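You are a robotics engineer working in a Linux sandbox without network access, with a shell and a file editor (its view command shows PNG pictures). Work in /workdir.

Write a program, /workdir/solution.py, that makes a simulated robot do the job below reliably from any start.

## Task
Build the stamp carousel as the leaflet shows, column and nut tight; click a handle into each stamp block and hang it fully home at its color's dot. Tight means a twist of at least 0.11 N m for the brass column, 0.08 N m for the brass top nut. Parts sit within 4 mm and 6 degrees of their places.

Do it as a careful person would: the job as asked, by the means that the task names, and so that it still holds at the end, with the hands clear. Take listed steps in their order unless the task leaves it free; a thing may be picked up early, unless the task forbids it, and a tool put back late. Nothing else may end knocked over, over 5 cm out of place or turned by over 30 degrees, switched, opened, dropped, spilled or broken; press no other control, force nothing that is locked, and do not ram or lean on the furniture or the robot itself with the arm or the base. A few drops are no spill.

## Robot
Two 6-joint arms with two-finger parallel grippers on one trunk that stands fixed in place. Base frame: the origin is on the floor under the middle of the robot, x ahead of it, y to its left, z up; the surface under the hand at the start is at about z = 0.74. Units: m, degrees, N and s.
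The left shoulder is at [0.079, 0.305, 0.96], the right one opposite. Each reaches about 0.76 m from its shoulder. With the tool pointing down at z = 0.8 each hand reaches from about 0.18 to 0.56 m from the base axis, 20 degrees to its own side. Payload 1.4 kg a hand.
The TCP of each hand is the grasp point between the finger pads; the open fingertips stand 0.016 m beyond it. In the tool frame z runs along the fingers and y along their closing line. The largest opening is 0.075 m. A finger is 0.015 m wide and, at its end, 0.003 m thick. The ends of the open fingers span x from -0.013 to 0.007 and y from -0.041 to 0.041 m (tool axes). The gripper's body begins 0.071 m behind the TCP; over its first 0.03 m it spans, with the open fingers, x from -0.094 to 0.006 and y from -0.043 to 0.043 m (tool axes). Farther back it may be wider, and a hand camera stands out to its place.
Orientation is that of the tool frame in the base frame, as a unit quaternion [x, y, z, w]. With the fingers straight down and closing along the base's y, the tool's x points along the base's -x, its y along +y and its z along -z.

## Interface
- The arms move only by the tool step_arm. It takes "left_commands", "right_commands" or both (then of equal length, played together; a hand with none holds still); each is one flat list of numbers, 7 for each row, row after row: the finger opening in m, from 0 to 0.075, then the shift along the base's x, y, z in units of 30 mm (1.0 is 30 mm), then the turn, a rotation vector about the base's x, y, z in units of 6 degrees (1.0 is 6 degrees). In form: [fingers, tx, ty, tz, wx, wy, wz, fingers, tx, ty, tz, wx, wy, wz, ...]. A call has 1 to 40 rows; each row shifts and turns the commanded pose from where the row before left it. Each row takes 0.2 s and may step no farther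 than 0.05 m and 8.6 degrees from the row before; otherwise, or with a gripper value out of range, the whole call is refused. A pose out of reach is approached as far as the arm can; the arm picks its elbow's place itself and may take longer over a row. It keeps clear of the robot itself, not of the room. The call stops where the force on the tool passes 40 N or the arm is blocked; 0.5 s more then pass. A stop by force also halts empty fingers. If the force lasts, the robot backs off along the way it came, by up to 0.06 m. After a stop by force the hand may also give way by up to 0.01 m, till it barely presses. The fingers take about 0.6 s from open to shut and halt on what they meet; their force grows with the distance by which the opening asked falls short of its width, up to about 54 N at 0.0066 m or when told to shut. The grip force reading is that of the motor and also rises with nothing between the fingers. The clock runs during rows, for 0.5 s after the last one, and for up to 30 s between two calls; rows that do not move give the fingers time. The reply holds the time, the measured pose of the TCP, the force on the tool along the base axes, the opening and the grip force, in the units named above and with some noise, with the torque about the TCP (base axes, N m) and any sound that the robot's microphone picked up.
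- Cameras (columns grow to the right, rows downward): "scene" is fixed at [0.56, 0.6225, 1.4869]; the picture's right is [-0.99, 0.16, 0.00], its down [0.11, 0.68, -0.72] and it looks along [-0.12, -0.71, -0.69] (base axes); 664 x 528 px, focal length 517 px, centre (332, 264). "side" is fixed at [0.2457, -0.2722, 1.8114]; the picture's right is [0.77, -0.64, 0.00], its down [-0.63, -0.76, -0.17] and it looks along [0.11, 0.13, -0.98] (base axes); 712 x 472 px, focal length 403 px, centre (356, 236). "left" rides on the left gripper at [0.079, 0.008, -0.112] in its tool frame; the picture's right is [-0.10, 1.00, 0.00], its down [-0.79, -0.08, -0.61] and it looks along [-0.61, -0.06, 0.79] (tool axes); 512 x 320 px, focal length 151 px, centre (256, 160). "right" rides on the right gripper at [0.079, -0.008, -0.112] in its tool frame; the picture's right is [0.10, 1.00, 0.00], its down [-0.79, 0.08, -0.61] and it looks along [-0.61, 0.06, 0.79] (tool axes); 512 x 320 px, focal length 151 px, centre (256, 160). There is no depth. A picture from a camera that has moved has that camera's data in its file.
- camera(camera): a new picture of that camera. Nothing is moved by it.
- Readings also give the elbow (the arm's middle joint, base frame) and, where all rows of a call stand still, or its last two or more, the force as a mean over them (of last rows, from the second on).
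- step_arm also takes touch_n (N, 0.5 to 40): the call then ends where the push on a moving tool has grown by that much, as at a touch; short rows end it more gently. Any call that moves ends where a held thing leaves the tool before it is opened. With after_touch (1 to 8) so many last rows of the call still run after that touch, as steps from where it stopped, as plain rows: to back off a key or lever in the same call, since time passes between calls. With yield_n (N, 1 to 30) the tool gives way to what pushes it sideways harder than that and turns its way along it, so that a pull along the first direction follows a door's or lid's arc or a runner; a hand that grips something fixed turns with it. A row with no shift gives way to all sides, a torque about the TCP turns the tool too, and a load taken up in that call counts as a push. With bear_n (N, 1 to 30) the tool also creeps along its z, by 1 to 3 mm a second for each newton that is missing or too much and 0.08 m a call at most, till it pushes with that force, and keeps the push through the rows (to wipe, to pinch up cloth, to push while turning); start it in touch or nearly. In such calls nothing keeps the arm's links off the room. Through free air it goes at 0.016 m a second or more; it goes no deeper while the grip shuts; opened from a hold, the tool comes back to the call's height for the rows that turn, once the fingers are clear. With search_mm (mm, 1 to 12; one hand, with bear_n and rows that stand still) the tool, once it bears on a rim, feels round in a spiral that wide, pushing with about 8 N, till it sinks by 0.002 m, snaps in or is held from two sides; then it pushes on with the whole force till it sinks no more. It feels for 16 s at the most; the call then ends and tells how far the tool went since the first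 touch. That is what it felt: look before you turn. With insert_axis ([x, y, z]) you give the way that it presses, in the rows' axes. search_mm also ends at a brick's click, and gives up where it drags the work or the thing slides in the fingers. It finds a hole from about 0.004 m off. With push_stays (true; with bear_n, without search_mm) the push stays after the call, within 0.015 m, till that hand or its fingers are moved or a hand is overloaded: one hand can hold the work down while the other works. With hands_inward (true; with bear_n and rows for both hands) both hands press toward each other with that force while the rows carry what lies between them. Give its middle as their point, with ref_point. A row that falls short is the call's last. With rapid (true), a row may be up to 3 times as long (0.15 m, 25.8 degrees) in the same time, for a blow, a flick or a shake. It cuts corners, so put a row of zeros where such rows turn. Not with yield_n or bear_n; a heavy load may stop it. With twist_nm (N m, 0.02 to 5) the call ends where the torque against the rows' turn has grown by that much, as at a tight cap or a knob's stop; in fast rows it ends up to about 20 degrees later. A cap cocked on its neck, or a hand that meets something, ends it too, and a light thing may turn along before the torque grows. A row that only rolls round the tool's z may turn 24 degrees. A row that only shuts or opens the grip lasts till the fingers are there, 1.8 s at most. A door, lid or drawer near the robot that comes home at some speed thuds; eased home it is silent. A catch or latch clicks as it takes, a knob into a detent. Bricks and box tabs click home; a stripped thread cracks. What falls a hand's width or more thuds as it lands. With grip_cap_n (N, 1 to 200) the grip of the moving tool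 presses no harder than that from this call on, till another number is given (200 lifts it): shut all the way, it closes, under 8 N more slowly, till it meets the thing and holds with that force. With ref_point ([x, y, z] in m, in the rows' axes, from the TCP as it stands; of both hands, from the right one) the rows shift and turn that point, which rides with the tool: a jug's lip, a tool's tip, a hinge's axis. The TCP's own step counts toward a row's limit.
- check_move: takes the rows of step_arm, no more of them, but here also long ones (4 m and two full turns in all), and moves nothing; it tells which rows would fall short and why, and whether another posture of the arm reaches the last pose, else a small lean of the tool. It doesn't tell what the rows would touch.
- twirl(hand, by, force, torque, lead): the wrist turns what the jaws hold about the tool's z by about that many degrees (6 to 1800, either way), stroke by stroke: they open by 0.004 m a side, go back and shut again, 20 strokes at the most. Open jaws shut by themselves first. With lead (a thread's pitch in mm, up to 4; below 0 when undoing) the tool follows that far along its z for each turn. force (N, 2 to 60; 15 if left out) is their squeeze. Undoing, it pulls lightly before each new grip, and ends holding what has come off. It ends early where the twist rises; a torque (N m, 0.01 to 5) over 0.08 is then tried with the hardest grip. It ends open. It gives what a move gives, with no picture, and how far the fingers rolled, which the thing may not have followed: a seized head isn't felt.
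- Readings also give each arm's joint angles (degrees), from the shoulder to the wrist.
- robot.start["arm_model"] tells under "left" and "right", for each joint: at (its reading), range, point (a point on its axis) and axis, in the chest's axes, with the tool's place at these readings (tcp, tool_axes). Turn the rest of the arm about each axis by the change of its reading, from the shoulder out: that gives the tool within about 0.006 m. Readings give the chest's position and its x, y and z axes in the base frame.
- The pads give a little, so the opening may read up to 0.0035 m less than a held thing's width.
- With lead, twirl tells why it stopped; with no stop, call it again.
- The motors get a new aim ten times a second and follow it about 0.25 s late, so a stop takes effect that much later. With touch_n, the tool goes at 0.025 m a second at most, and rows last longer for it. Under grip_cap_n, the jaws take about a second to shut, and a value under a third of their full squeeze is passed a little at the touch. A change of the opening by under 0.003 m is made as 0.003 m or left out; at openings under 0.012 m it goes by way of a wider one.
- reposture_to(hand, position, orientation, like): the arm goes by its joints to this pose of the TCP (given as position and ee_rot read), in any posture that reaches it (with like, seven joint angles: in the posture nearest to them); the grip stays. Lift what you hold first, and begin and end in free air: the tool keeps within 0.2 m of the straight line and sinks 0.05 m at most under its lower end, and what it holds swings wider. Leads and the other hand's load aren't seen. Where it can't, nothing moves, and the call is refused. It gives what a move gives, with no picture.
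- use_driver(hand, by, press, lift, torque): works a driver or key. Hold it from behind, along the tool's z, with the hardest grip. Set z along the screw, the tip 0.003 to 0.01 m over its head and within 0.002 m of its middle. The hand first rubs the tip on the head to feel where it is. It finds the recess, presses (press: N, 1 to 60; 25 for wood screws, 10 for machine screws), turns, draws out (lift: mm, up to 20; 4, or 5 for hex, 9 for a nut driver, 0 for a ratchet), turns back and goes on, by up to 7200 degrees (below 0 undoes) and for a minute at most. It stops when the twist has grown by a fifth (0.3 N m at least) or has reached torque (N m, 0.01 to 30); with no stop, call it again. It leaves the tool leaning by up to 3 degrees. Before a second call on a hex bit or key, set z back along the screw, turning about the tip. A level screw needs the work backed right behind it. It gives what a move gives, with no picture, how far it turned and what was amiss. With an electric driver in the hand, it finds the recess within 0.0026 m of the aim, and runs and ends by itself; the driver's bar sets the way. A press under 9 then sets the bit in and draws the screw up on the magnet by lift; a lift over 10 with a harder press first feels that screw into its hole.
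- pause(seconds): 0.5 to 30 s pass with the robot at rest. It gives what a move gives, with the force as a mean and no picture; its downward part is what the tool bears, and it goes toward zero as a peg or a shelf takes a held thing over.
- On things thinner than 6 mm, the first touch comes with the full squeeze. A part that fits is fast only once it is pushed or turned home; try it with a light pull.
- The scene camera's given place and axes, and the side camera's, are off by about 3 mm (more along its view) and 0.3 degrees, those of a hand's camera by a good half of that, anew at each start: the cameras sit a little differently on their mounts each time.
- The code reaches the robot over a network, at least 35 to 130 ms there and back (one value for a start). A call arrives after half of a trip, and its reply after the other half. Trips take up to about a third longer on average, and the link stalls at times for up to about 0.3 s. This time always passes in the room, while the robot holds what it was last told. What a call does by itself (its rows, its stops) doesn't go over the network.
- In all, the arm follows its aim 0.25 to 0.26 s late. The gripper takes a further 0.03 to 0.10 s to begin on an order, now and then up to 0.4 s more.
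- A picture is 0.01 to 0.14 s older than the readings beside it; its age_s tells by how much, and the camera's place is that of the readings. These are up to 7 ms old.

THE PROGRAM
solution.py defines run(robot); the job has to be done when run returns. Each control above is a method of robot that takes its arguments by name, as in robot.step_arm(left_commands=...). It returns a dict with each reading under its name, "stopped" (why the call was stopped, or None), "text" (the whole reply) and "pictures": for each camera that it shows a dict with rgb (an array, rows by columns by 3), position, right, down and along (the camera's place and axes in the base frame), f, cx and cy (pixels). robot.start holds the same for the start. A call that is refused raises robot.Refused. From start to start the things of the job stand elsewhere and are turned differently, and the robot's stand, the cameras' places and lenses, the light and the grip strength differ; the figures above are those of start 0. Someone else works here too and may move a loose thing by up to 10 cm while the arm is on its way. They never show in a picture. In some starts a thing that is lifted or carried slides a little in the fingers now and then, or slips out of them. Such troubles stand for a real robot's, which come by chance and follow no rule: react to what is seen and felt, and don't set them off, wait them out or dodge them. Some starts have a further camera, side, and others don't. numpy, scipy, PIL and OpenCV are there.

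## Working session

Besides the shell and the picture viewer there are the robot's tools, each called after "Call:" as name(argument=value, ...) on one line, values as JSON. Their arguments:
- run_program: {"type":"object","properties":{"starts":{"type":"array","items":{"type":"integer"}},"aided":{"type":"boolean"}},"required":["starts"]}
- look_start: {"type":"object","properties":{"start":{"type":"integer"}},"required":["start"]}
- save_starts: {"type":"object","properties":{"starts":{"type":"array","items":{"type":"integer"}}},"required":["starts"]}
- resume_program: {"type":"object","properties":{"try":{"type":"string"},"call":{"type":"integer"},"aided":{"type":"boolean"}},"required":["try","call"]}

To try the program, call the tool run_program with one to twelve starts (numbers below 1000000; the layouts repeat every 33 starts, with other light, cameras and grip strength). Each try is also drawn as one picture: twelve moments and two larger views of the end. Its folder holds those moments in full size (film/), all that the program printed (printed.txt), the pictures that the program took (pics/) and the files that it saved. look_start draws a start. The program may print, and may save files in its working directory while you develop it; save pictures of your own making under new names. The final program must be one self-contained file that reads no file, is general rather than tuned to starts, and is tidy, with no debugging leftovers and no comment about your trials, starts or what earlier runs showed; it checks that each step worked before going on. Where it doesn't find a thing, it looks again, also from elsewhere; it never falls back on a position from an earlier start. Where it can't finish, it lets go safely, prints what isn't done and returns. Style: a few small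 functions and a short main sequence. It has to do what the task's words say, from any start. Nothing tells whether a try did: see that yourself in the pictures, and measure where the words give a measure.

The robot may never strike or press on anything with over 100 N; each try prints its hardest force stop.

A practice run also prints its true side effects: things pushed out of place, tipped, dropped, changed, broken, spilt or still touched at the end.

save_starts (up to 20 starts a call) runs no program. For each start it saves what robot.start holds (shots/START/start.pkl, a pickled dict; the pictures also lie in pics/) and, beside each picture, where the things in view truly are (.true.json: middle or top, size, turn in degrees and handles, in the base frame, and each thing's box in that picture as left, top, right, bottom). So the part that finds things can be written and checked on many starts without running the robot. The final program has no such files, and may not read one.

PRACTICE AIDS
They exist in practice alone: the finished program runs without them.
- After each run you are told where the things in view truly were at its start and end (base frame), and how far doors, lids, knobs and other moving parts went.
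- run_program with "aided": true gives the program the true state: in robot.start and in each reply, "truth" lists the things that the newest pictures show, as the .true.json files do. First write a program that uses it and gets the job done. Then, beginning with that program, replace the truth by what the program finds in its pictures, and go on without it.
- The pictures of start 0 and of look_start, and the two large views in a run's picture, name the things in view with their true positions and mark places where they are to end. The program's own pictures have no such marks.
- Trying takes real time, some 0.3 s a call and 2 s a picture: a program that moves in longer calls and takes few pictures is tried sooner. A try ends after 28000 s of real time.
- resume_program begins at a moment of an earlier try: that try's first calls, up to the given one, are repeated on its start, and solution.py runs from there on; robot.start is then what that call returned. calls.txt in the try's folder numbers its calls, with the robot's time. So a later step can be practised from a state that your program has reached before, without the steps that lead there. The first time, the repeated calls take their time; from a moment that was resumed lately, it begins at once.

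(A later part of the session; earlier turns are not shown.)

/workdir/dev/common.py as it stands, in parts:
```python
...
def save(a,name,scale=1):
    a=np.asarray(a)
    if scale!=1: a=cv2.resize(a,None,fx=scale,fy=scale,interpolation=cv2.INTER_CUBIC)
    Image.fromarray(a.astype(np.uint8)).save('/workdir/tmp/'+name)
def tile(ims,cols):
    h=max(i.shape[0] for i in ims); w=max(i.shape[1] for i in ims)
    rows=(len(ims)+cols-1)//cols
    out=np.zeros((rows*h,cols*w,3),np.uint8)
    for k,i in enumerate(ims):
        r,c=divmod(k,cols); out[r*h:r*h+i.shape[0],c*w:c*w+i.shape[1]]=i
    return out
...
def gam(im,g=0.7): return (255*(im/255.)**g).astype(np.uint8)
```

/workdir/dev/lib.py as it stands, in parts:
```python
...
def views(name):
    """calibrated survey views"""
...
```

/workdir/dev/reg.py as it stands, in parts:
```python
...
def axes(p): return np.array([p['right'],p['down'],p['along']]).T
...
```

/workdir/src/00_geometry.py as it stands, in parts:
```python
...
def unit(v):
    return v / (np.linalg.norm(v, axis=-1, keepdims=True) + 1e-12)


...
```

View /workdir/tmp/m1.png

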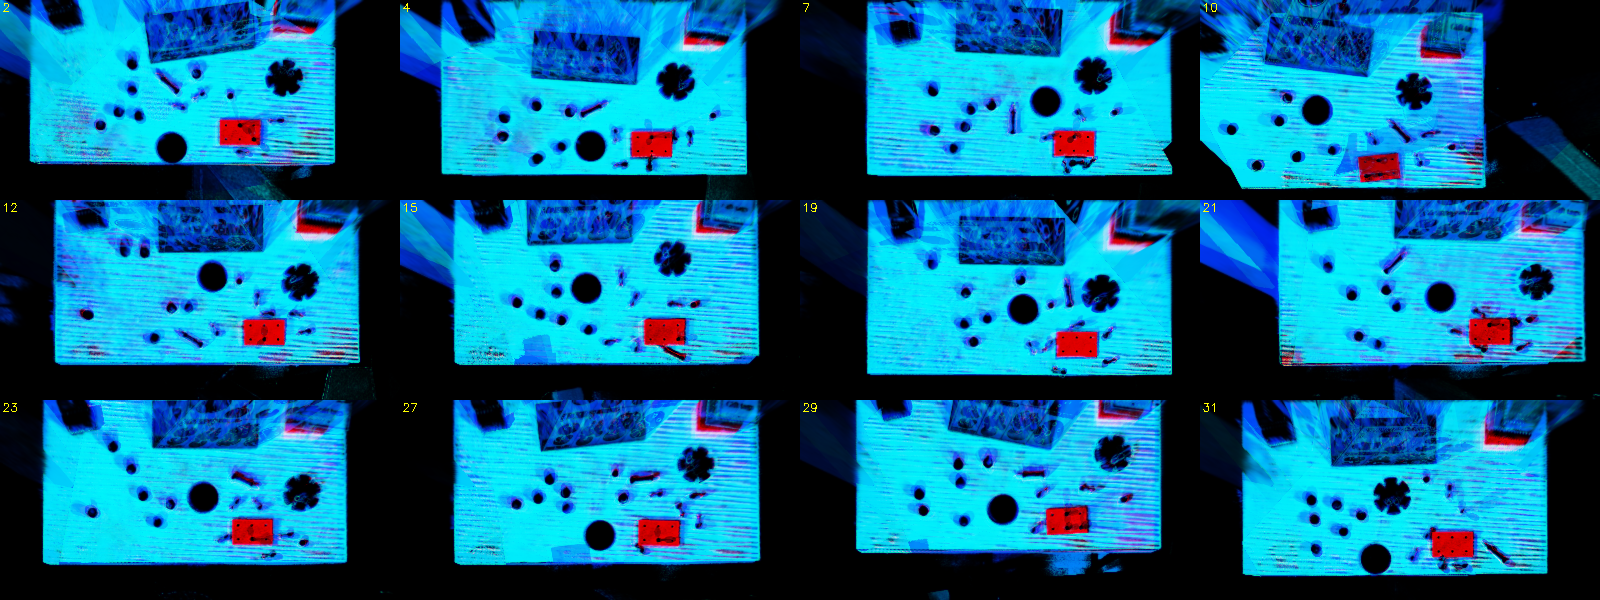

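```bash
cd /workdir/dev; ls -t e*.py | head -14; for f in e9 e10 e11 e12 e13; do echo "--- $f"; cat $f.py; done; cd ..; for r in 013 014 015 016 017 018; do echo "== $r"; cat runs/${r}_start0/notes.txt 2>/dev/null | cut -c1-170 | head -24; done
```

```text
e13.py
e12.py
e11.py
e10.py
e9.py
e8.py
e7.py
e6.py
e5.py
e4.py
e3.py
e2.py
e1.py
--- e9
def nudge(r,p,R,mode):
    at,B=r.pose(); e=p-at
    if mode==0: r.line(p,R)
    elif mode in(1,2): r.play([[r.opening,*(e*(1,2)[mode-1]/0.03),0,0,0]])
    elif mode==3:
        a,_,pts,ax=r.chain.frames(r.q); J=np.cross(ax,a-pts).T; dq=np.zeros(6); dq[3:5]=np.linalg.lstsq(J[:2,3:5],e[:2],rcond=None)[0]; r.play(r.rows([r.q+dq]))
    elif mode==4:
        q=r.straight(p,R,0.1,r.q)[-1]; old=r.side.copy(); rows=r.rows([r.q]); p0,R0=r.aim(r.q)
        r.side=np.clip(old*0.5+(q-r.q)/np.radians(0.2),-0.8,0.8); p1,R1=r.aim(q); r.play([[r.opening,*((p1-p0)/0.03),*(np.degrees(rotvec(R1@R0.T))/6)]])
    elif mode==5:
        a,_,pts,ax=r.chain.frames(r.q); J=np.cross(ax,a-pts).T; dq=np.linalg.pinv(J)@e; r.play(r.rows([r.q+dq]))
def experiment(robot):
    rig,f=restore(robot,'/workdir/runs/013_start0/cp_over.pkl'); r=rig.right; l=rig.left
    p0,R=r.pose(); r.push=UP*2.0; rng=np.random.default_rng(0); res={m:[] for m in range(6)}
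    for k in range(42):
        m=k%6; p=p0+[0,0,0.02]+rng.normal(size=3)*[0.008,0.008,0]; r.line(p+UP*0.012,R); r.line(p,R,0.005); es=[norm((r.pose()[0]-p)[:2])]
        for i in range(5): nudge(r,p,R,m); es.append(norm((r.pose()[0]-p)[:2]))
        res[m].append(es)
    for m in res: note(m,'\n',np.round(np.array(res[m])*1000,1),np.round(np.mean(res[m],0)*1000,2))
    p=p0+[0,-0.001,0]
    for off in ([2.5,0,0],[-2,1,0],[0,3,0],[1,-2.5,0],[3,2,0],[-3,-2,0]):
        q=p+np.array(off)/1000; r.line(q+UP*0.004,R); r.line(q-UP*0.002,R,0.002); r.settle(q-UP*0.002,R,0.0008); note('off',off); show(r,'above')
        r.line(q-UP*0.006,R,0.002); r.press(-UP*0.5); show(r,'press'); z=r.pose()[0][2]-0.002
        t=np.arange(1,37)*2*np.pi/9; path=[r.joints(at_height(q,z)+0.004*a/t[-1]*np.array([np.cos(a),np.sin(a),0]),R,r.q) for a in t]
        for i in range(0,36,9):
            r.play(r.rows(path[i:i+9])); show(r,'spiral')
            if r.pose()[0][2]<0.8715: break
        r.press(UP*2); go(r,r.pose()[0]*[1,1,0]+UP*p[2],R)
--- e10
def experiment(robot):
    rig,f=restore(robot,'/workdir/runs/013_start0/cp_over.pkl'); r=rig.right; l=rig.left
    p,R=r.pose(); r.push=UP*2.0; q=p+[0,-0.001,-0.001]
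    for k in range(3):
        r.line(q+UP*0.003,R); r.line(q,R,0.002); r.settle(q,R); show(r,'above'); r.line(q-UP*0.008,R,0.002); r.press(-UP*1); show(r,'press'); true1(rig,'column')
        if r.pose()[0][2]<0.871: break
        r.press(UP*2)
    r.press(UP*0); show(r,'rest'); r.look(); checkpoint(rig,'seated',f)
    for k in range(4):
        rig.call('twirl',hand='right',by=720,lead=1.25,torque=0.16); show(r,'twirl'); text(rig); true1(rig,'column'); true1(rig,'foot'); r.look()
        if rig.robot.last['stopped']: break
    checkpoint(rig,'tight',f)
--- e11
def roll(r,p,y0,y1,step,dz=0,**k):
    n=int(abs(y1-y0)/step)+1; q=r.q; path=[]
    for s in np.arange(1,n+1)/n: q=r.joints(p+UP*dz*s,attitude(y0+(y1-y0)*s),q,0); path.append(q)
    return r.play(r.rows(path),**k)
def experiment(robot):
    rig,f=restore(robot,'/workdir/runs/016_start0/cp_seated.pkl'); r=rig.right; l=rig.left
    p,R=r.pose(); r.grip(0.022); r.push=np.zeros(3); y=bearing(-R[:,0]); hi,lo=125,-85; p=p+[0,0.0005,-0.001]
    for k in range(9):
        roll(r,p,y,hi,7); r.settle(p,attitude(hi),0.001); show(r,'back'); r.grip(0,30); p=at_height(r.pose()[0],p[2]); show(r,'grip')
        s=roll(r,p,hi,lo if k<6 else 0,7,-0.0007,twist_nm=0.15); p[2]-=0.0007; show(r,'turned'); true1(rig,'column'); y=bearing(-r.pose()[1][:,0])
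        if k==6: break
        r.grip(0.022)
    r.grip(0,200)
    for k in range(30):
        r.play([[0,0,0,0,0,0,-0.5]]+r.still(3)); show(r,'3 deg'); ts=truths(rig,''); note('    ',[(t['name'],t['yaw']) for t in ts if 'foot' in t['name'] or 'column' in t['name']]); 
        if 'heard' in LOG[-2][2]['text']: text(rig)
    r.grip(0.03); show(r,'open'); true1(rig,'column'); true1(rig,'foot'); r.side[:]=0; go(r,at_height(p,0.9),r.pose()[1]); checkpoint(rig,'tight',f)
--- e12
OFF=np.array([0.0007,0.002,0])
def peck(r,p,R,depth,force=3,tries=8):
    """p: TCP pose at which the part just touches the rim"""
    rng=np.random.default_rng(0)
    for k in range(tries):
        q=p+(rng.normal(size=3)*[0.001,0.001,0] if k else 0)
        go(r,q+UP*0.003,R,0.005); r.settle(q+UP*0.002,R); show(r,'hover')
        r.line(q-UP*0.004,R,0.002); base=r.push.copy(); r.press(base-UP*force); show(r,'pressed'); text(r.rig); sank=p[2]-r.pose()[0][2]; note('  sank',sank*1000,'off',(r.pose()[0]-p)*1000)
        if sank>depth: r.press(base); return True
        r.press(base)
    return False
def experiment(robot):
    rig,_=restore(robot,'/workdir/runs/016_start0/cp_tight.pkl'); r=rig.right; l=rig.left
    p,R=r.pose(); r.push=np.zeros(3); r.opening=0.05; go(r,p+UP*0.05,R); r.look(); c=true1(rig,'column')+OFF
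    w=np.array([0.576,-0.345,0.74])+OFF; R=attitude(-5,20,-5); g=w+UP*0.0135-R@[-0.004,0,0.008]
    hop(r,g+[-0.04,0,0.06],R,0.90); r.look(); r.line(g-R[:,2]*0.03,R); r.look(); r.line(g,R,0.008); r.settle(g,R); show(r,'at hub'); r.look(); r.grip(0); show(r,'gripped'); true1(rig,'wheel'); r.look()
    r.line(g+UP*0.02,R,0.005); show(r,'lift'); r.look(); rig.call('pause',seconds=1); show(r,'pause'); note(rig.robot.last['right_mean force'])
    r.line(g+[-0.04,0,0.10],R); r.line(g+[-0.07,0,0.16],R); show(r,'up'); r.look(); t=true1(rig,'wheel')+OFF; p,R1=r.pose(); ho=R1.T@(t-UP*0.011-p); note('ho',ho,R.T@(w-g))
    R=attitude(15,20,15); top=at_height(c,0.877); p=top-R@ho
    go(r,p+UP*0.02,R); r.look(); checkpoint(rig,'wheelover',(p,R)); true1(rig,'wheel')
    go(r,p+UP*0.003,R,0.005); r.settle(p+UP*0.003,R); r.look(); true1(rig,'wheel')
    for dz in (0.004,0.008,0.012,0.018,0.026,0.034):
        r.line(p-UP*dz,R,0.002); show(r,'down %g'%dz); text(rig)
        if r.pose()[0][2]>p[2]-dz+0.006: break
    true1(rig,'wheel'); r.look()
    if r.pose()[0][2]>p[2]-0.02: return
    r.grip(0.04); true1(rig,'wheel'); r.look(); go(r,r.pose()[0]-R[:,2]*0.04,R); r.look(); true1(rig,'wheel')
    n=np.array([0.39,-0.495,0.74])+OFF; R=attitude(-30); g=n+UP*0.021; r.opening=0.045
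    hop(r,g+UP*0.08,R,0.93); r.look(); r.line(g+UP*0.03,R); r.look(); r.line(g,R,0.008); r.settle(g,R); r.look(); r.grip(0); show(r,'nut'); true1(rig,'nut'); r.look(); r.line(g+UP*0.03,R); r.look()
    R=attitude(15); hop(r,top+UP*0.045,R,0.92); r.look(); t=true1(rig,'nut')+OFF; p,R1=r.pose(); ho=R1.T@(t-UP*0.012-p); note('ho',ho); p=top-R@ho
    checkpoint(rig,'nutover',(p,R))
    ok=peck(r,p,R,0.0025); r.look(); true1(rig,'nut'); note(ok); checkpoint(rig,'nutseated',(p,R))
--- e13
def experiment(robot):
    rig=Rig(Spy(robot)); T=robot.start['truth']
    for a in rig.arms: hop(a,[0.19,0.3*a.sign,0.96],attitude(0))
    rig.scene()
    for a in rig.arms:
        s=a.sign
        for p,R in (([0.31,0.3*s,0.91],attitude(0,15,0)),([0.50,0.33*s,0.9],attitude(35*s,22,0)),([0.50,0.08*s,0.9],attitude(-15*s,28,-25*s)),([0.33,0.05*s,0.9],attitude(-70*s,10,-40*s))):
            hop(a,p,R); v=a.look(); note('cal',a.name,v.placed,a.fix*[1000,1000,1000,57,57,57])
        hop(a,[0.22,0.33*a.sign,0.94],attitude(0))
    rig.scene(); checkpoint(rig,'cal')
    for name in ('nut','column','wheel','foot','handle','yellow','orange'):
        ts=[t for t in rig.robot.truth if name in t['name']]
        for t in ts[:2]:
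            c=np.array(t['centre']); a=min(rig.arms,key=lambda a:norm(c-[0.06,0.3*a.sign,0])); az=bearing(c-[0.06,0.3*a.sign,0])
            for lean in (0,15,30,45):
                R=attitude(az,lean,az); p=c-R[:,2]*0.075+UP*0.02
                if seed(a,p,R) is not None and seed(a,at_height(p,0.86),R) is not None: break
            else: continue
            a.opening=0.05; hop(a,p,R); a.look()
            if abs(p[1])<0.15: hop(a,[0.25,0.33*a.sign,0.94],attitude(0))
== 013
#122 t=163.3 spindle right p [399.4  31.2 845. ] z [ 0.    -0.003 -1.   ] yaw 124.8 F [-1.2, -1.6, 0.0] T [-0.01, -0.01, 0.03] w 0.0079 53.8 stop None
   TRUE brass column [0.401, 0.033, 0.799] yaw -152.0 tilt 0 [0.74, 0.857]
#126 t=166.5 lifted right p [401.   33.9 885.3] z [-0.     0.001 -1.   ] yaw 125.1 F [-1.7, -0.6, -2.8] T [-0.01, -0.02, -0.02] w 0.0079 54.0 stop None
#131 t=172.6 over right p [ 436.5 -185.7  889.8] z [ 0.003 -0.002 -1.   ] yaw 19.8 F [2.0, 0.6, -2.4] T [0.02, 0.01, 0.02] w 0.0079 53.8 stop None
   TRUE brass column [0.437, -0.182, 0.843] yaw 103.0 tilt 1 [0.785, 0.902]
#137 t=176.1 over right p [ 436.9 -189.1  878.5] z [ 0.003 -0.001 -1.   ] yaw 19.9 F [-2.6, -0.6, -2.1] T [0.0, -0.03, 0.0] w 0.0079 54.1 stop None
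   TRUE brass column [0.437, -0.185, 0.832] yaw 103.0 tilt 1 [0.774, 0.891]
CHECKPOINT over call 138
#139 t=179.4 bear right p [ 441.3 -187.3  874.5] z [ 0.022  0.006 -1.   ] yaw 20.0 F [1.6, 1.1, 2.5] T [-0.01, 0.02, -0.03] w 0.0079 53.9 stop None
   TEXT right joints allow a turn about the tool's z of: [120.0, -120.0]
   TRUE brass column [0.442, -0.183, 0.829] yaw 103.0 tilt 2 [0.77, 0.888]
#142 t=199.0 twirl right p [ 437.3 -182.6  871.6] z [ 0.013  0.01  -1.   ] yaw 99.6 F [0.7, 0.2, -0.3] T [0.03, 0.0, -0.01] w 0.0 3.8 stop the grip shut on nothing
   TEXT fingers rolled: 100.0 | strokes: 2 | stopped: the grip shut on nothing
   TRUE brass column [0.53, -0.253, 0.753] yaw -13.0 tilt 91 [0.733, 0.773]
   TRUE carousel foot [0.437, -0.186, 0.755] yaw 93.0 tilt 0 [0.74, 0.77]
#146 t=201.5 twirl right p [ 437.8 -182.8  871.2] z [ 0.013  0.009 -1.   ] yaw 99.6 F [1.1, -0.7, 0.1] T [0.03, -0.01, -0.01] w 0.0 3.5 stop the jaws are shut, and hold n
   TEXT fingers rolled: 0.0 | strokes: 0 | stopped: the jaws are shut, and hold nothing
   TRUE brass column [0.53, -0.253, 0.753] yaw -13.0 tilt 91 [0.733, 0.773]
   TRUE carousel foot [0.437, -0.186, 0.755] yaw 93.0 tilt 0 [0.74, 0.77]
#150 t=203.9 twirl right p [ 437.5 -182.7  871.1] z [ 0.013  0.009 -1.   ] yaw 99.6 F [0.8, 0.6, 0.6] T [-0.01, -0.02, 0.0] w 0.0 3.5 stop the jaws are shut, and hold not
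   TEXT fingers rolled: 0.0 | strokes: 0 | stopped: the jaws are shut, and hold nothing
   TRUE brass column [0.53, -0.253, 0.753] yaw -13.0 tilt 91 [0.733, 0.773]
   TRUE carousel foot [0.437, -0.186, 0.755] yaw 93.0 tilt 0 [0.74, 0.77]
#154 t=206.4 twirl right p [ 437.3 -182.8  871.2] z [ 0.013  0.009 -1.   ] yaw 99.6 F [1.7, 0.0, 0.6] T [-0.01, 0.01, 0.02] w 0.0 3.4 stop the jaws are shut, and hold not
== 014
off [0, -1, 0]
#150 t=186.3 above right p [ 435.3 -190.6  874.5] z [-0.003 -0.004 -1.   ] yaw 19.9 F [1.3, -0.3, -0.8] T [-0.01, -0.03, 0.01] w 0.0079 54.2 stop None
   TRUE brass column [0.435, -0.186, 0.828] yaw 103.0 tilt 0 [0.77, 0.887]
#152 t=187.4 down right p [ 436.  -190.1  872.5] z [ 0.001  0.003 -1.   ] yaw 19.8 F [-0.2, 0.4, -1.8] T [0.04, -0.01, -0.03] w 0.0079 54.5 stop None
#153 t=188.5 press right p [ 436.6 -190.3  869. ] z [ 0.002  0.001 -1.   ] yaw 19.8 F [-3.4, -0.7, 0.9] T [-0.05, -0.16, 0.0] w 0.0079 54.2 stop None
   TRUE brass column [0.437, -0.186, 0.824] yaw 102.0 tilt 0 [0.765, 0.882]
off [1, -1, 0]
#171 t=202.4 above right p [ 437.3 -190.   876.2] z [ 0.     0.001 -1.   ] yaw 20.0 F [0.9, 0.5, -1.6] T [0.0, 0.01, 0.02] w 0.0079 54.2 stop None
   TRUE brass column [0.438, -0.186, 0.83] yaw 102.0 tilt 0 [0.771, 0.888]
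#173 t=203.6 down right p [ 436.3 -189.8  871.5] z [ 0.001 -0.001 -1.   ] yaw 19.9 F [1.3, 0.1, -1.0] T [0.01, 0.02, -0.01] w 0.0079 53.9 stop None
#174 t=204.8 press right p [ 437.  -190.4  869.2] z [ 0.003 -0.002 -1.   ] yaw 19.8 F [-1.1, -0.8, 1.6] T [0.04, -0.06, 0.02] w 0.0079 53.9 stop None
   TRUE brass column [0.437, -0.186, 0.824] yaw 102.0 tilt 0 [0.765, 0.882]
off [-1, -1, 0]
#192 t=218.7 above right p [ 436.7 -190.5  877.8] z [ 0.001 -0.003 -1.   ] yaw 19.8 F [-3.0, -0.5, -2.0] T [0.02, 0.0, 0.03] w 0.0079 54.5 stop None
   TRUE brass column [0.437, -0.186, 0.832] yaw 101.0 tilt 0 [0.773, 0.89]
#194 t=220.2 down right p [ 435.5 -189.3  870.7] z [ 0.005 -0.002 -1.   ] yaw 19.9 F [0.9, -0.1, -1.6] T [0.04, 0.01, -0.01] w 0.0082 53.5 stop None
#195 t=221.3 press right p [ 436.5 -188.5  868.9] z [ 0.008  0.001 -1.   ] yaw 19.9 F [-0.9, -0.5, 3.9] T [-0.04, 0.07, 0.02] w 0.0082 53.6 stop None
   TRUE brass column [0.437, -0.186, 0.824] yaw 99.0 tilt 0 [0.765, 0.882]
off [0, 0, 0]
#211 t=234.1 above right p [ 437.2 -189.4  876.3] z [ 0.005 -0.003 -1.   ] yaw 19.7 F [2.3, 1.4, -1.3] T [0.0, -0.01, 0.02] w 0.0082 53.8 stop None
   TRUE brass column [0.437, -0.186, 0.83] yaw 99.0 tilt 0 [0.771, 0.888]
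#213 t=235.4 down right p [ 436.9 -189.1  873.3] z [ 0.002 -0.003 -1.   ] yaw 19.9 F [-1.5, 0.0, -1.0] T [-0.01, 0.01, -0.02] w 0.0082 54.3 stop None
#214 t=236.6 press right p [ 436.8 -189.8  869.1] z [ 0.002 -0.003 -1.   ] yaw 19.9 F [-0.1, 0.1, 2.9] T [0.07, -0.08, 0.02] w 0.0082 54.0 stop None
   TRUE brass column [0.436, -0.186, 0.824] yaw 99.0 tilt 0 [0.765, 0.882]
== 015
Traceback (most recent call last):
  File "solution.py", line 464, in call
    reply = getattr(self.robot, control)(**arguments)
  File "solution.py", line 491, in f
    r = getattr(s.r, name)(**k); s.n += 1
Refused: row 1 steps farther than a row can; nothing moved

During handling of the above exception, another exception occurred:

Traceback (most recent call last):
  File "solution.py", line 575, in run
    try: experiment(robot)
         ~~~~~~~~~~^^^^^^^
  File "solution.py", line 604, in experiment
    for i in range(5): nudge(r,p,R,m); es.append(norm((r.pose()[0]-p)[:2]))
                       ~~~~~^^^^^^^^^
  File "solution.py", line 591, in nudge
    elif mode in(1,2): r.play([[r.opening,*(e*(1,2)[mode-1]/0.03),0,0,0]])
                       ~~~~~~^^^^^^^^^^^^^^^^^^^^^^^^^^^^^^^^^^^^^^^^^^^^^
== 016
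#140 t=178.2 above right p [ 437.3 -190.   877.5] z [ 0.004  0.002 -1.   ] yaw 19.9 F [2.4, -0.5, -1.6] T [-0.03, 0.01, -0.02] w 0.0079 54.4 stop None
#142 t=180.5 press right p [ 437.  -190.6  869. ] z [ 0.005 -0.    -1.   ] yaw 19.9 F [0.8, 1.0, 3.7] T [-0.1, 0.06, 0.02] w 0.0079 54.1 stop None
   TRUE brass column [0.437, -0.186, 0.824] yaw 103.0 tilt 0 [0.765, 0.882]
#144 t=181.3 rest right p [ 436.9 -190.4  869.2] z [ 0.005 -0.    -1.   ] yaw 20.0 F [1.6, 0.3, 2.2] T [-0.06, 0.05, 0.02] w 0.0079 53.9 stop None
CHECKPOINT seated call 145
#146 t=246.9 twirl right p [ 433.3 -189.2  856.9] z [ 0.004 -0.007 -1.   ] yaw -77.8 F [0.6, 0.6, 0.2] T [0.01, -0.02, 0.0] w 0.0744 0.1 stop None
   TEXT fingers rolled: 357.0 | strokes: 4
   TRUE brass column [0.437, -0.186, 0.822] yaw 107.0 tilt 0 [0.764, 0.881]
   TRUE carousel foot [0.437, -0.186, 0.755] yaw 93.0 tilt 0 [0.74, 0.77]
#150 t=311.4 twirl right p [ 431.7 -193.2  848.7] z [ 0.011 -0.018 -1.   ] yaw -77.2 F [0.9, 0.5, 0.6] T [0.0, 0.04, -0.02] w 0.0749 0.0 stop None
   TEXT fingers rolled: 540.0 | strokes: 4
   TRUE brass column [0.437, -0.186, 0.821] yaw -66.0 tilt 0 [0.762, 0.879]
   TRUE carousel foot [0.437, -0.186, 0.755] yaw 93.0 tilt 0 [0.74, 0.77]
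#154 t=394.8 twirl right p [ 434.3 -190.4  855.7] z [ 0.013 -0.025 -1.   ] yaw -74.3 F [1.0, -0.4, 1.0] T [-0.02, 0.03, 0.02] w 0.0749 0.0 stop None
   TEXT fingers rolled: 365.0 | strokes: 4
   TRUE brass column [0.437, -0.186, 0.819] yaw -64.0 tilt 0 [0.761, 0.878]
   TRUE carousel foot [0.437, -0.186, 0.755] yaw 93.0 tilt 0 [0.74, 0.77]
#158 t=470.0 twirl right p [ 433.8 -188.7  856.7] z [ 0.02  -0.041 -0.999] yaw -65.2 F [-0.2, -0.4, -0.3] T [-0.03, -0.03, 0.03] w 0.0749 0.1 stop the twist at the wrist 
   TEXT fingers rolled: 182.0 | strokes: 4 | stopped: the twist at the wrist rose to the torque asked for
   TRUE brass column [0.437, -0.186, 0.819] yaw 103.0 tilt 0 [0.76, 0.877]
   TRUE carousel foot [0.437, -0.186, 0.755] yaw 92.0 tilt 0 [0.74, 0.77]
CHECKPOINT tight call 161
== 017
#147 t=185.9 back right p [ 436.7 -189.4  869.9] z [ 0.    -0.005 -1.   ] yaw 124.9 F [2.2, 1.7, -0.1] T [0.05, 0.06, 0.0] w 0.0221 0.1 stop None
#148 t=187.3 grip right p [ 435.4 -190.4  869.9] z [-0.002 -0.006 -1.   ] yaw 125.0 F [1.1, 0.9, -0.4] T [0.03, -0.03, -0.01] w 0.0082 39.0 stop None
#149 t=194.6 turned right p [ 434.2 -189.1  868.7] z [-0.012 -0.003 -1.   ] yaw -84.7 F [0.9, 0.2, 1.4] T [0.0, -0.21, 0.04] w 0.0084 38.8 stop None
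   TRUE brass column [0.437, -0.186, 0.823] yaw -100.0 tilt 0 [0.764, 0.881]
#155 t=204.4 back right p [ 434.9 -190.9  868.9] z [ 0.006 -0.007 -1.   ] yaw 125.5 F [1.2, 0.7, 2.7] T [0.0, 0.02, 0.01] w 0.0223 0.3 stop None
#156 t=205.8 grip right p [ 435.8 -191.1  868.9] z [ 0.009 -0.005 -1.   ] yaw 125.6 F [0.4, -0.4, 2.5] T [-0.06, 0.01, -0.03] w 0.0084 37.2 stop None
#157 t=215.9 turned right p [ 433.9 -189.2  867.8] z [ 0.012  0.015 -1.   ] yaw -85.3 F [1.0, 1.7, 1.3] T [-0.1, 0.14, 0.05] w 0.0084 37.6 stop None
   TRUE brass column [0.437, -0.186, 0.822] yaw 67.0 tilt 0 [0.764, 0.881]
#161 t=224.3 back right p [ 436.1 -191.2  867.9] z [ 0.001  0.009 -1.   ] yaw 124.9 F [-2.3, -0.2, 2.1] T [0.05, 0.0, -0.01] w 0.0223 0.3 stop None
#162 t=225.7 grip right p [ 436.5 -192.9  867.8] z [-0.002 -0.    -1.   ] yaw 124.9 F [-1.6, -0.2, 3.0] T [0.01, 0.09, 0.0] w 0.0084 34.2 stop None
#163 t=232.5 turned right p [ 433.8 -188.4  867.1] z [ 0.023  0.022 -0.999] yaw -84.5 F [2.6, 1.8, 3.9] T [-0.18, 0.25, 0.05] w 0.0086 35.3 stop None
   TRUE brass column [0.437, -0.186, 0.822] yaw -113.0 tilt 0 [0.763, 0.88]
#178 t=249.4 back right p [ 440.7 -191.8  866.7] z [ 0.018  0.002 -1.   ] yaw 124.9 F [-4.7, 19.0, 20.6] T [0.32, 0.28, -0.12] w 0.0209 0.1 stop None
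#179 t=250.7 grip right p [ 432.8 -195.6  865. ] z [-0.014 -0.017 -1.   ] yaw 125.1 F [-7.1, 18.1, 22.0] T [0.29, -0.01, 0.03] w 0.0 41.1 stop None
#180 t=253.0 turned right p [ 399.8 -277.5  846.2] z [-0.322 -0.176 -0.93 ] yaw 94.2 F [1.7, 1.2, 0.6] T [-0.01, 0.01, -0.04] w 0.0 41.6 stop stopped in row 5 (right hand
   TRUE brass column [0.445, -0.189, 0.822] yaw -68.0 tilt 0 [0.763, 0.88]
#192 t=263.1 back right p [ 431.5 -196.3  864.9] z [-0.002 -0.003 -1.   ] yaw 124.6 F [-4.2, -4.3, -2.6] T [-0.07, 0.05, 0.05] w 0.0216 0.2 stop None
#193 t=264.4 grip right p [ 432.5 -195.4  863.6] z [ 0.004  0.006 -1.   ] yaw 124.4 F [-1.9, -3.0, -2.1] T [-0.03, -0.01, 0.04] w 0.0 25.6 stop None
#194 t=272.9 turned right p [ 465.2 -171.6  880. ] z [-0.163 -0.02  -0.987] yaw -81.9 F [3.6, 0.7, -0.4] T [0.0, -0.03, 0.01] w 0.0 25.3 stop None
   TRUE brass column [0.441, -0.184, 0.822] yaw -81.0 tilt 0 [0.763, 0.88]
#209 t=290.5 back right p [ 422.5 -201.   866.9] z [-0.034 -0.018 -0.999] yaw 124.6 F [-10.7, -2.9, 13.6] T [0.08, -0.15, 0.09] w 0.0211 0.0 stop None
#210 t=291.7 grip right p [ 431.6 -195.7  866.4] z [ 0.001  0.005 -1.   ] yaw 124.9 F [-9.1, -2.0, 10.9] T [0.08, -0.27, 0.03] w 0.001 0.1 stop None
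#211 t=298.5 turned right p [ 469.9 -175.3  850.6] z [-0.164 -0.015 -0.986] yaw -82.3 F [2.8, 0.7, 0.1] T [0.02, 0.05, 0.01] w 0.0 41.8 stop None
   TRUE brass column [0.442, -0.184, 0.821] yaw 174.0 tilt 0 [0.763, 0.88]
== 018
   TRUE brass column [0.437, -0.186, 0.819] yaw 103.0 tilt 0 [0.76, 0.877]
#175 t=484.8 at hub right p [ 571.  -342.4  760.7] z [ 0.337 -0.036 -0.941] yaw -5.0 F [-0.3, 0.0, 0.8] T [0.01, 0.02, -0.02] w 0.0499 0.0 stop None
#177 t=486.0 gripped right p [ 571.3 -341.7  759.9] z [ 0.337 -0.035 -0.941] yaw -5.2 F [-0.6, -0.4, 0.9] T [0.01, 0.06, -0.01] w 0.0 41.3 stop None
   TRUE slotted wheel [0.518, -0.424, 0.751] yaw -179.0 tilt 0 [0.74, 0.762]
#180 t=487.6 lift right p [ 566.8 -343.9  776.2] z [ 0.329 -0.032 -0.944] yaw -5.0 F [0.3, 0.4, -0.6] T [-0.03, 0.0, -0.02] w 0.0 41.6 stop None
#182 t=489.4 pause right p [ 566.5 -343.7  775.5] z [ 0.326 -0.033 -0.945] yaw -4.7 F [1.1, 0.0, -1.0] T [0.01, -0.02, -0.05] w 0.0 41.8 stop None
[0.77, 0.21, -0.46]
#184 t=492.3 up right p [ 500.5 -341.6  921.5] z [ 0.345 -0.033 -0.938] yaw -4.8 F [2.4, 0.4, 0.4] T [0.0, 0.0, 0.01] w 0.0 41.4 stop None
   TRUE slotted wheel [0.518, -0.424, 0.751] yaw -179.0 tilt 0 [0.74, 0.762]
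ho [ 0.04   -0.0783  0.1794] [0.0006 0.     0.0207]
CHECKPOINT wheelover call 188
   TRUE slotted wheel [0.518, -0.424, 0.751] yaw -179.0 tilt 0 [0.74, 0.762]
   TRUE slotted wheel [0.518, -0.424, 0.751] yaw -179.0 tilt 0 [0.74, 0.762]
#194 t=503.2 down 0.004 right p [ 394.1 -114.6 1056.3] z [ 0.327  0.086 -0.941] yaw 15.4 F [-0.2, 0.6, -0.5] T [0.04, -0.01, -0.01] w 0.0 41.5 stop None
   TEXT right joints allow a turn about the tool's z of: [100.0, -140.0]
#195 t=504.3 down 0.008 right p [ 395.4 -114.6 1051.2] z [ 0.328  0.085 -0.941] yaw 14.8 F [1.5, 0.9, 1.6] T [0.0, 0.01, -0.02] w 0.0 41.7 stop None
   TEXT right joints allow a turn about the tool's z of: [100.0, -140.0]
#196 t=505.5 down 0.012 right p [ 393.8 -114.4 1046.5] z [ 0.33   0.095 -0.939] yaw 15.2 F [1.4, 0.2, 0.9] T [-0.02, 0.03, -0.01] w 0.0 41.4 stop None
   TEXT right joints allow a turn about the tool's z of: [100.0, -140.0]
#197 t=506.8 down 0.018 right p [ 394.7 -115.5 1043.6] z [ 0.338  0.089 -0.937] yaw 14.7 F [2.4, 1.8, 1.2] T [-0.05, 0.05, 0.0] w 0.0 41.4 stop None
   TEXT right joints allow a turn about the tool's z of: [100.0, -140.0]
#198 t=508.5 down 0.026 right p [ 393.9 -113.6 1033.4] z [ 0.331  0.088 -0.94 ] yaw 15.1 F [1.6, 1.2, 0.5] T [0.04, 0.02, 0.01] w 0.0 41.7 stop None
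   TEXT right joints allow a turn about the tool's z of: [100.0, -140.0]
#199 t=510.1 down 0.034 right p [ 395.5 -114.6 1025. ] z [ 0.329  0.089 -0.94 ] yaw 15.1 F [1.7, 0.6, 0.4] T [-0.01, 0.03, -0.02] w 0.0 41.5 stop None
```

```bash
cd /workdir/dev; cat mkviews.py; sed -n 1,60p ../old/harness.py | grep -n -A14 "def run\|def hop"; cat ../runs/019_start29/notes.txt | head -12; head -c 1500 ../runs/019_start29/calls.txt; ls ../runs/019_start29 ../runs/019_start29/film
```

```text
from lib import *
for n in (2,4,7,10,12,15,19,21,23,27,29,31):
    L=load(f'019_start{n}/'[:-1]+'/..//019_start%d'%n) if 0 else pickle.load(open(f'/workdir/runs/019_start{n}/log.pkl','rb'))
    rig=Rig(Fake(L[0][2])); C=rig.calibration; out=[]; scenes=[]
    for i,(nm,k,r) in enumerate(L):
        if 'left_position' in r:
            for a in rig.arms: a.read(r)
        if nm!='camera': continue
        if 'scene' in r['pictures']:
            v=View(r['pictures']['scene'])
            if C.grain is None: C.grain=Grain(v)
            else:
                C.grain.add(v); C.covariance[:6]=0; C.covariance[:,:6]=0; C.covariance[:6,:6]=np.eye(6)*1e-14
            v.hand='scene'; v.call=i; v.arms={a.name:a.q.copy() for a in rig.arms}; scenes.append(v); continue
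        for a in rig.arms:
            if a.name in r['pictures']:
                v=View(r['pictures'][a.name]); v.q=a.q.copy(); v.raw=r['pictures'][a.name]; v.hand=a.name; v.call=i; v.width=a.width; v.arms={a.name:a.q.copy() for a in rig.arms}
                C.place_hand(a,v); out.append(v)
    res=[]
    for v in out:
        a=getattr(rig,v.hand); a.q=v.q; w=View(v.raw); fix=C.place_hand(a,w); a.fix=np.zeros(6) if fix is None else fix
        v.eye,v.axes,v.placed,v.tool=w.eye,w.axes,fix is not None,a.pose(); del v.raw; res.append('%.1f'%(1e3*norm(a.fix[:3])) if v.placed else '-')
    for v in scenes: C.place_scene(v)
    print(n,' '.join(res))
    keep=lambda v:{k:x for k,x in v.__dict__.items() if k not in('log','hidden','wood')}
    pickle.dump([keep(v) for v in scenes[-1:]+out],open(f'/workdir/tmp/s{n}.pkl','wb'))
cal left True [ 0.0445  0.0291 -0.0205  0.0053  0.0062  0.0014]
cal left True [-0.0251 -0.1248  0.1817  0.0453 -0.0271 -0.0723]
cal left True [ 0.17    0.1041 -0.0491  0.0435 -0.0077  0.0162]
cal left True [-0.1476  0.1137 -0.4145  0.0671  0.091   0.0283]
cal right True [ 0.0443 -0.0316  0.0854 -0.0027 -0.0197 -0.0068]
cal right True [-0.0263  0.1518  0.006   0.0123 -0.0084  0.0428]
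cal right True [ 0.0966 -0.1585  0.0299  0.068  -0.0041 -0.1065]
cal right True [ 0.3307 -0.0554 -0.08    0.0233  0.0193 -0.1654]
CHECKPOINT cal call 22
1 2.4 s step_arm
2 5.2 s step_arm
3 5.4 s camera
4 7.7 s step_arm
5 7.8 s camera
6 10.9 s step_arm
7 11.0 s camera
8 15.8 s step_arm
9 15.9 s camera
10 18.4 s step_arm
11 18.5 s camera
12 21.9 s step_arm
13 24.1 s step_arm
14 24.2 s camera
15 28.8 s step_arm
16 28.9 s camera
17 31.5 s step_arm
18 31.6 s camera
19 34.2 s step_arm
20 34.3 s camera
21 37.5 s step_arm
22 37.6 s camera
23 43.0 s step_arm
24 43.1 s camera
25 46.3 s step_arm
26 46.4 s camera
27 49.8 s step_arm
28 50.0 s camera
29 53.9 s step_arm
30 54.0 s camera
31 58.2 s step_arm
32 61.2 s step_arm
33 61.4 s camera
34 63.4 s step_arm
35 63.5 s camera
36 67.4 s step_arm
37 67.5 s camera
38 72.6 s step_arm
39 76.7 s step_arm
40 76.8 s camera
../runs/019_start29:
calls.txt
cp_cal.pkl
film
film.png
log.pkl
notes.txt
pics
printed.txt
solution.py

../runs/019_start29/film:
00_0s.png
01_5s.png
02_11s.png
03_16s.png
04_22s.png
05_29s.png
06_38s.png
07_43s.png
08_50s.png
09_58s.png
10_73s.png
11_77s.png
```

```bash
cd /workdir/dev; python - <<'E'
from lib import *
ims=[]
for n in (2,7,10,15,21,29):
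    v=views(f's{n}')
    best=max(v[1:9],key=lambda w: (w.axes[:,2]@unit(np.array([0.8,0.3 if n==10 else 0,0.85])-w.eye)))
    ims.append(gam(best.rgb,0.8))
save(tile(ims,3),'leaf.png')
E
```

```text
(no output)
```

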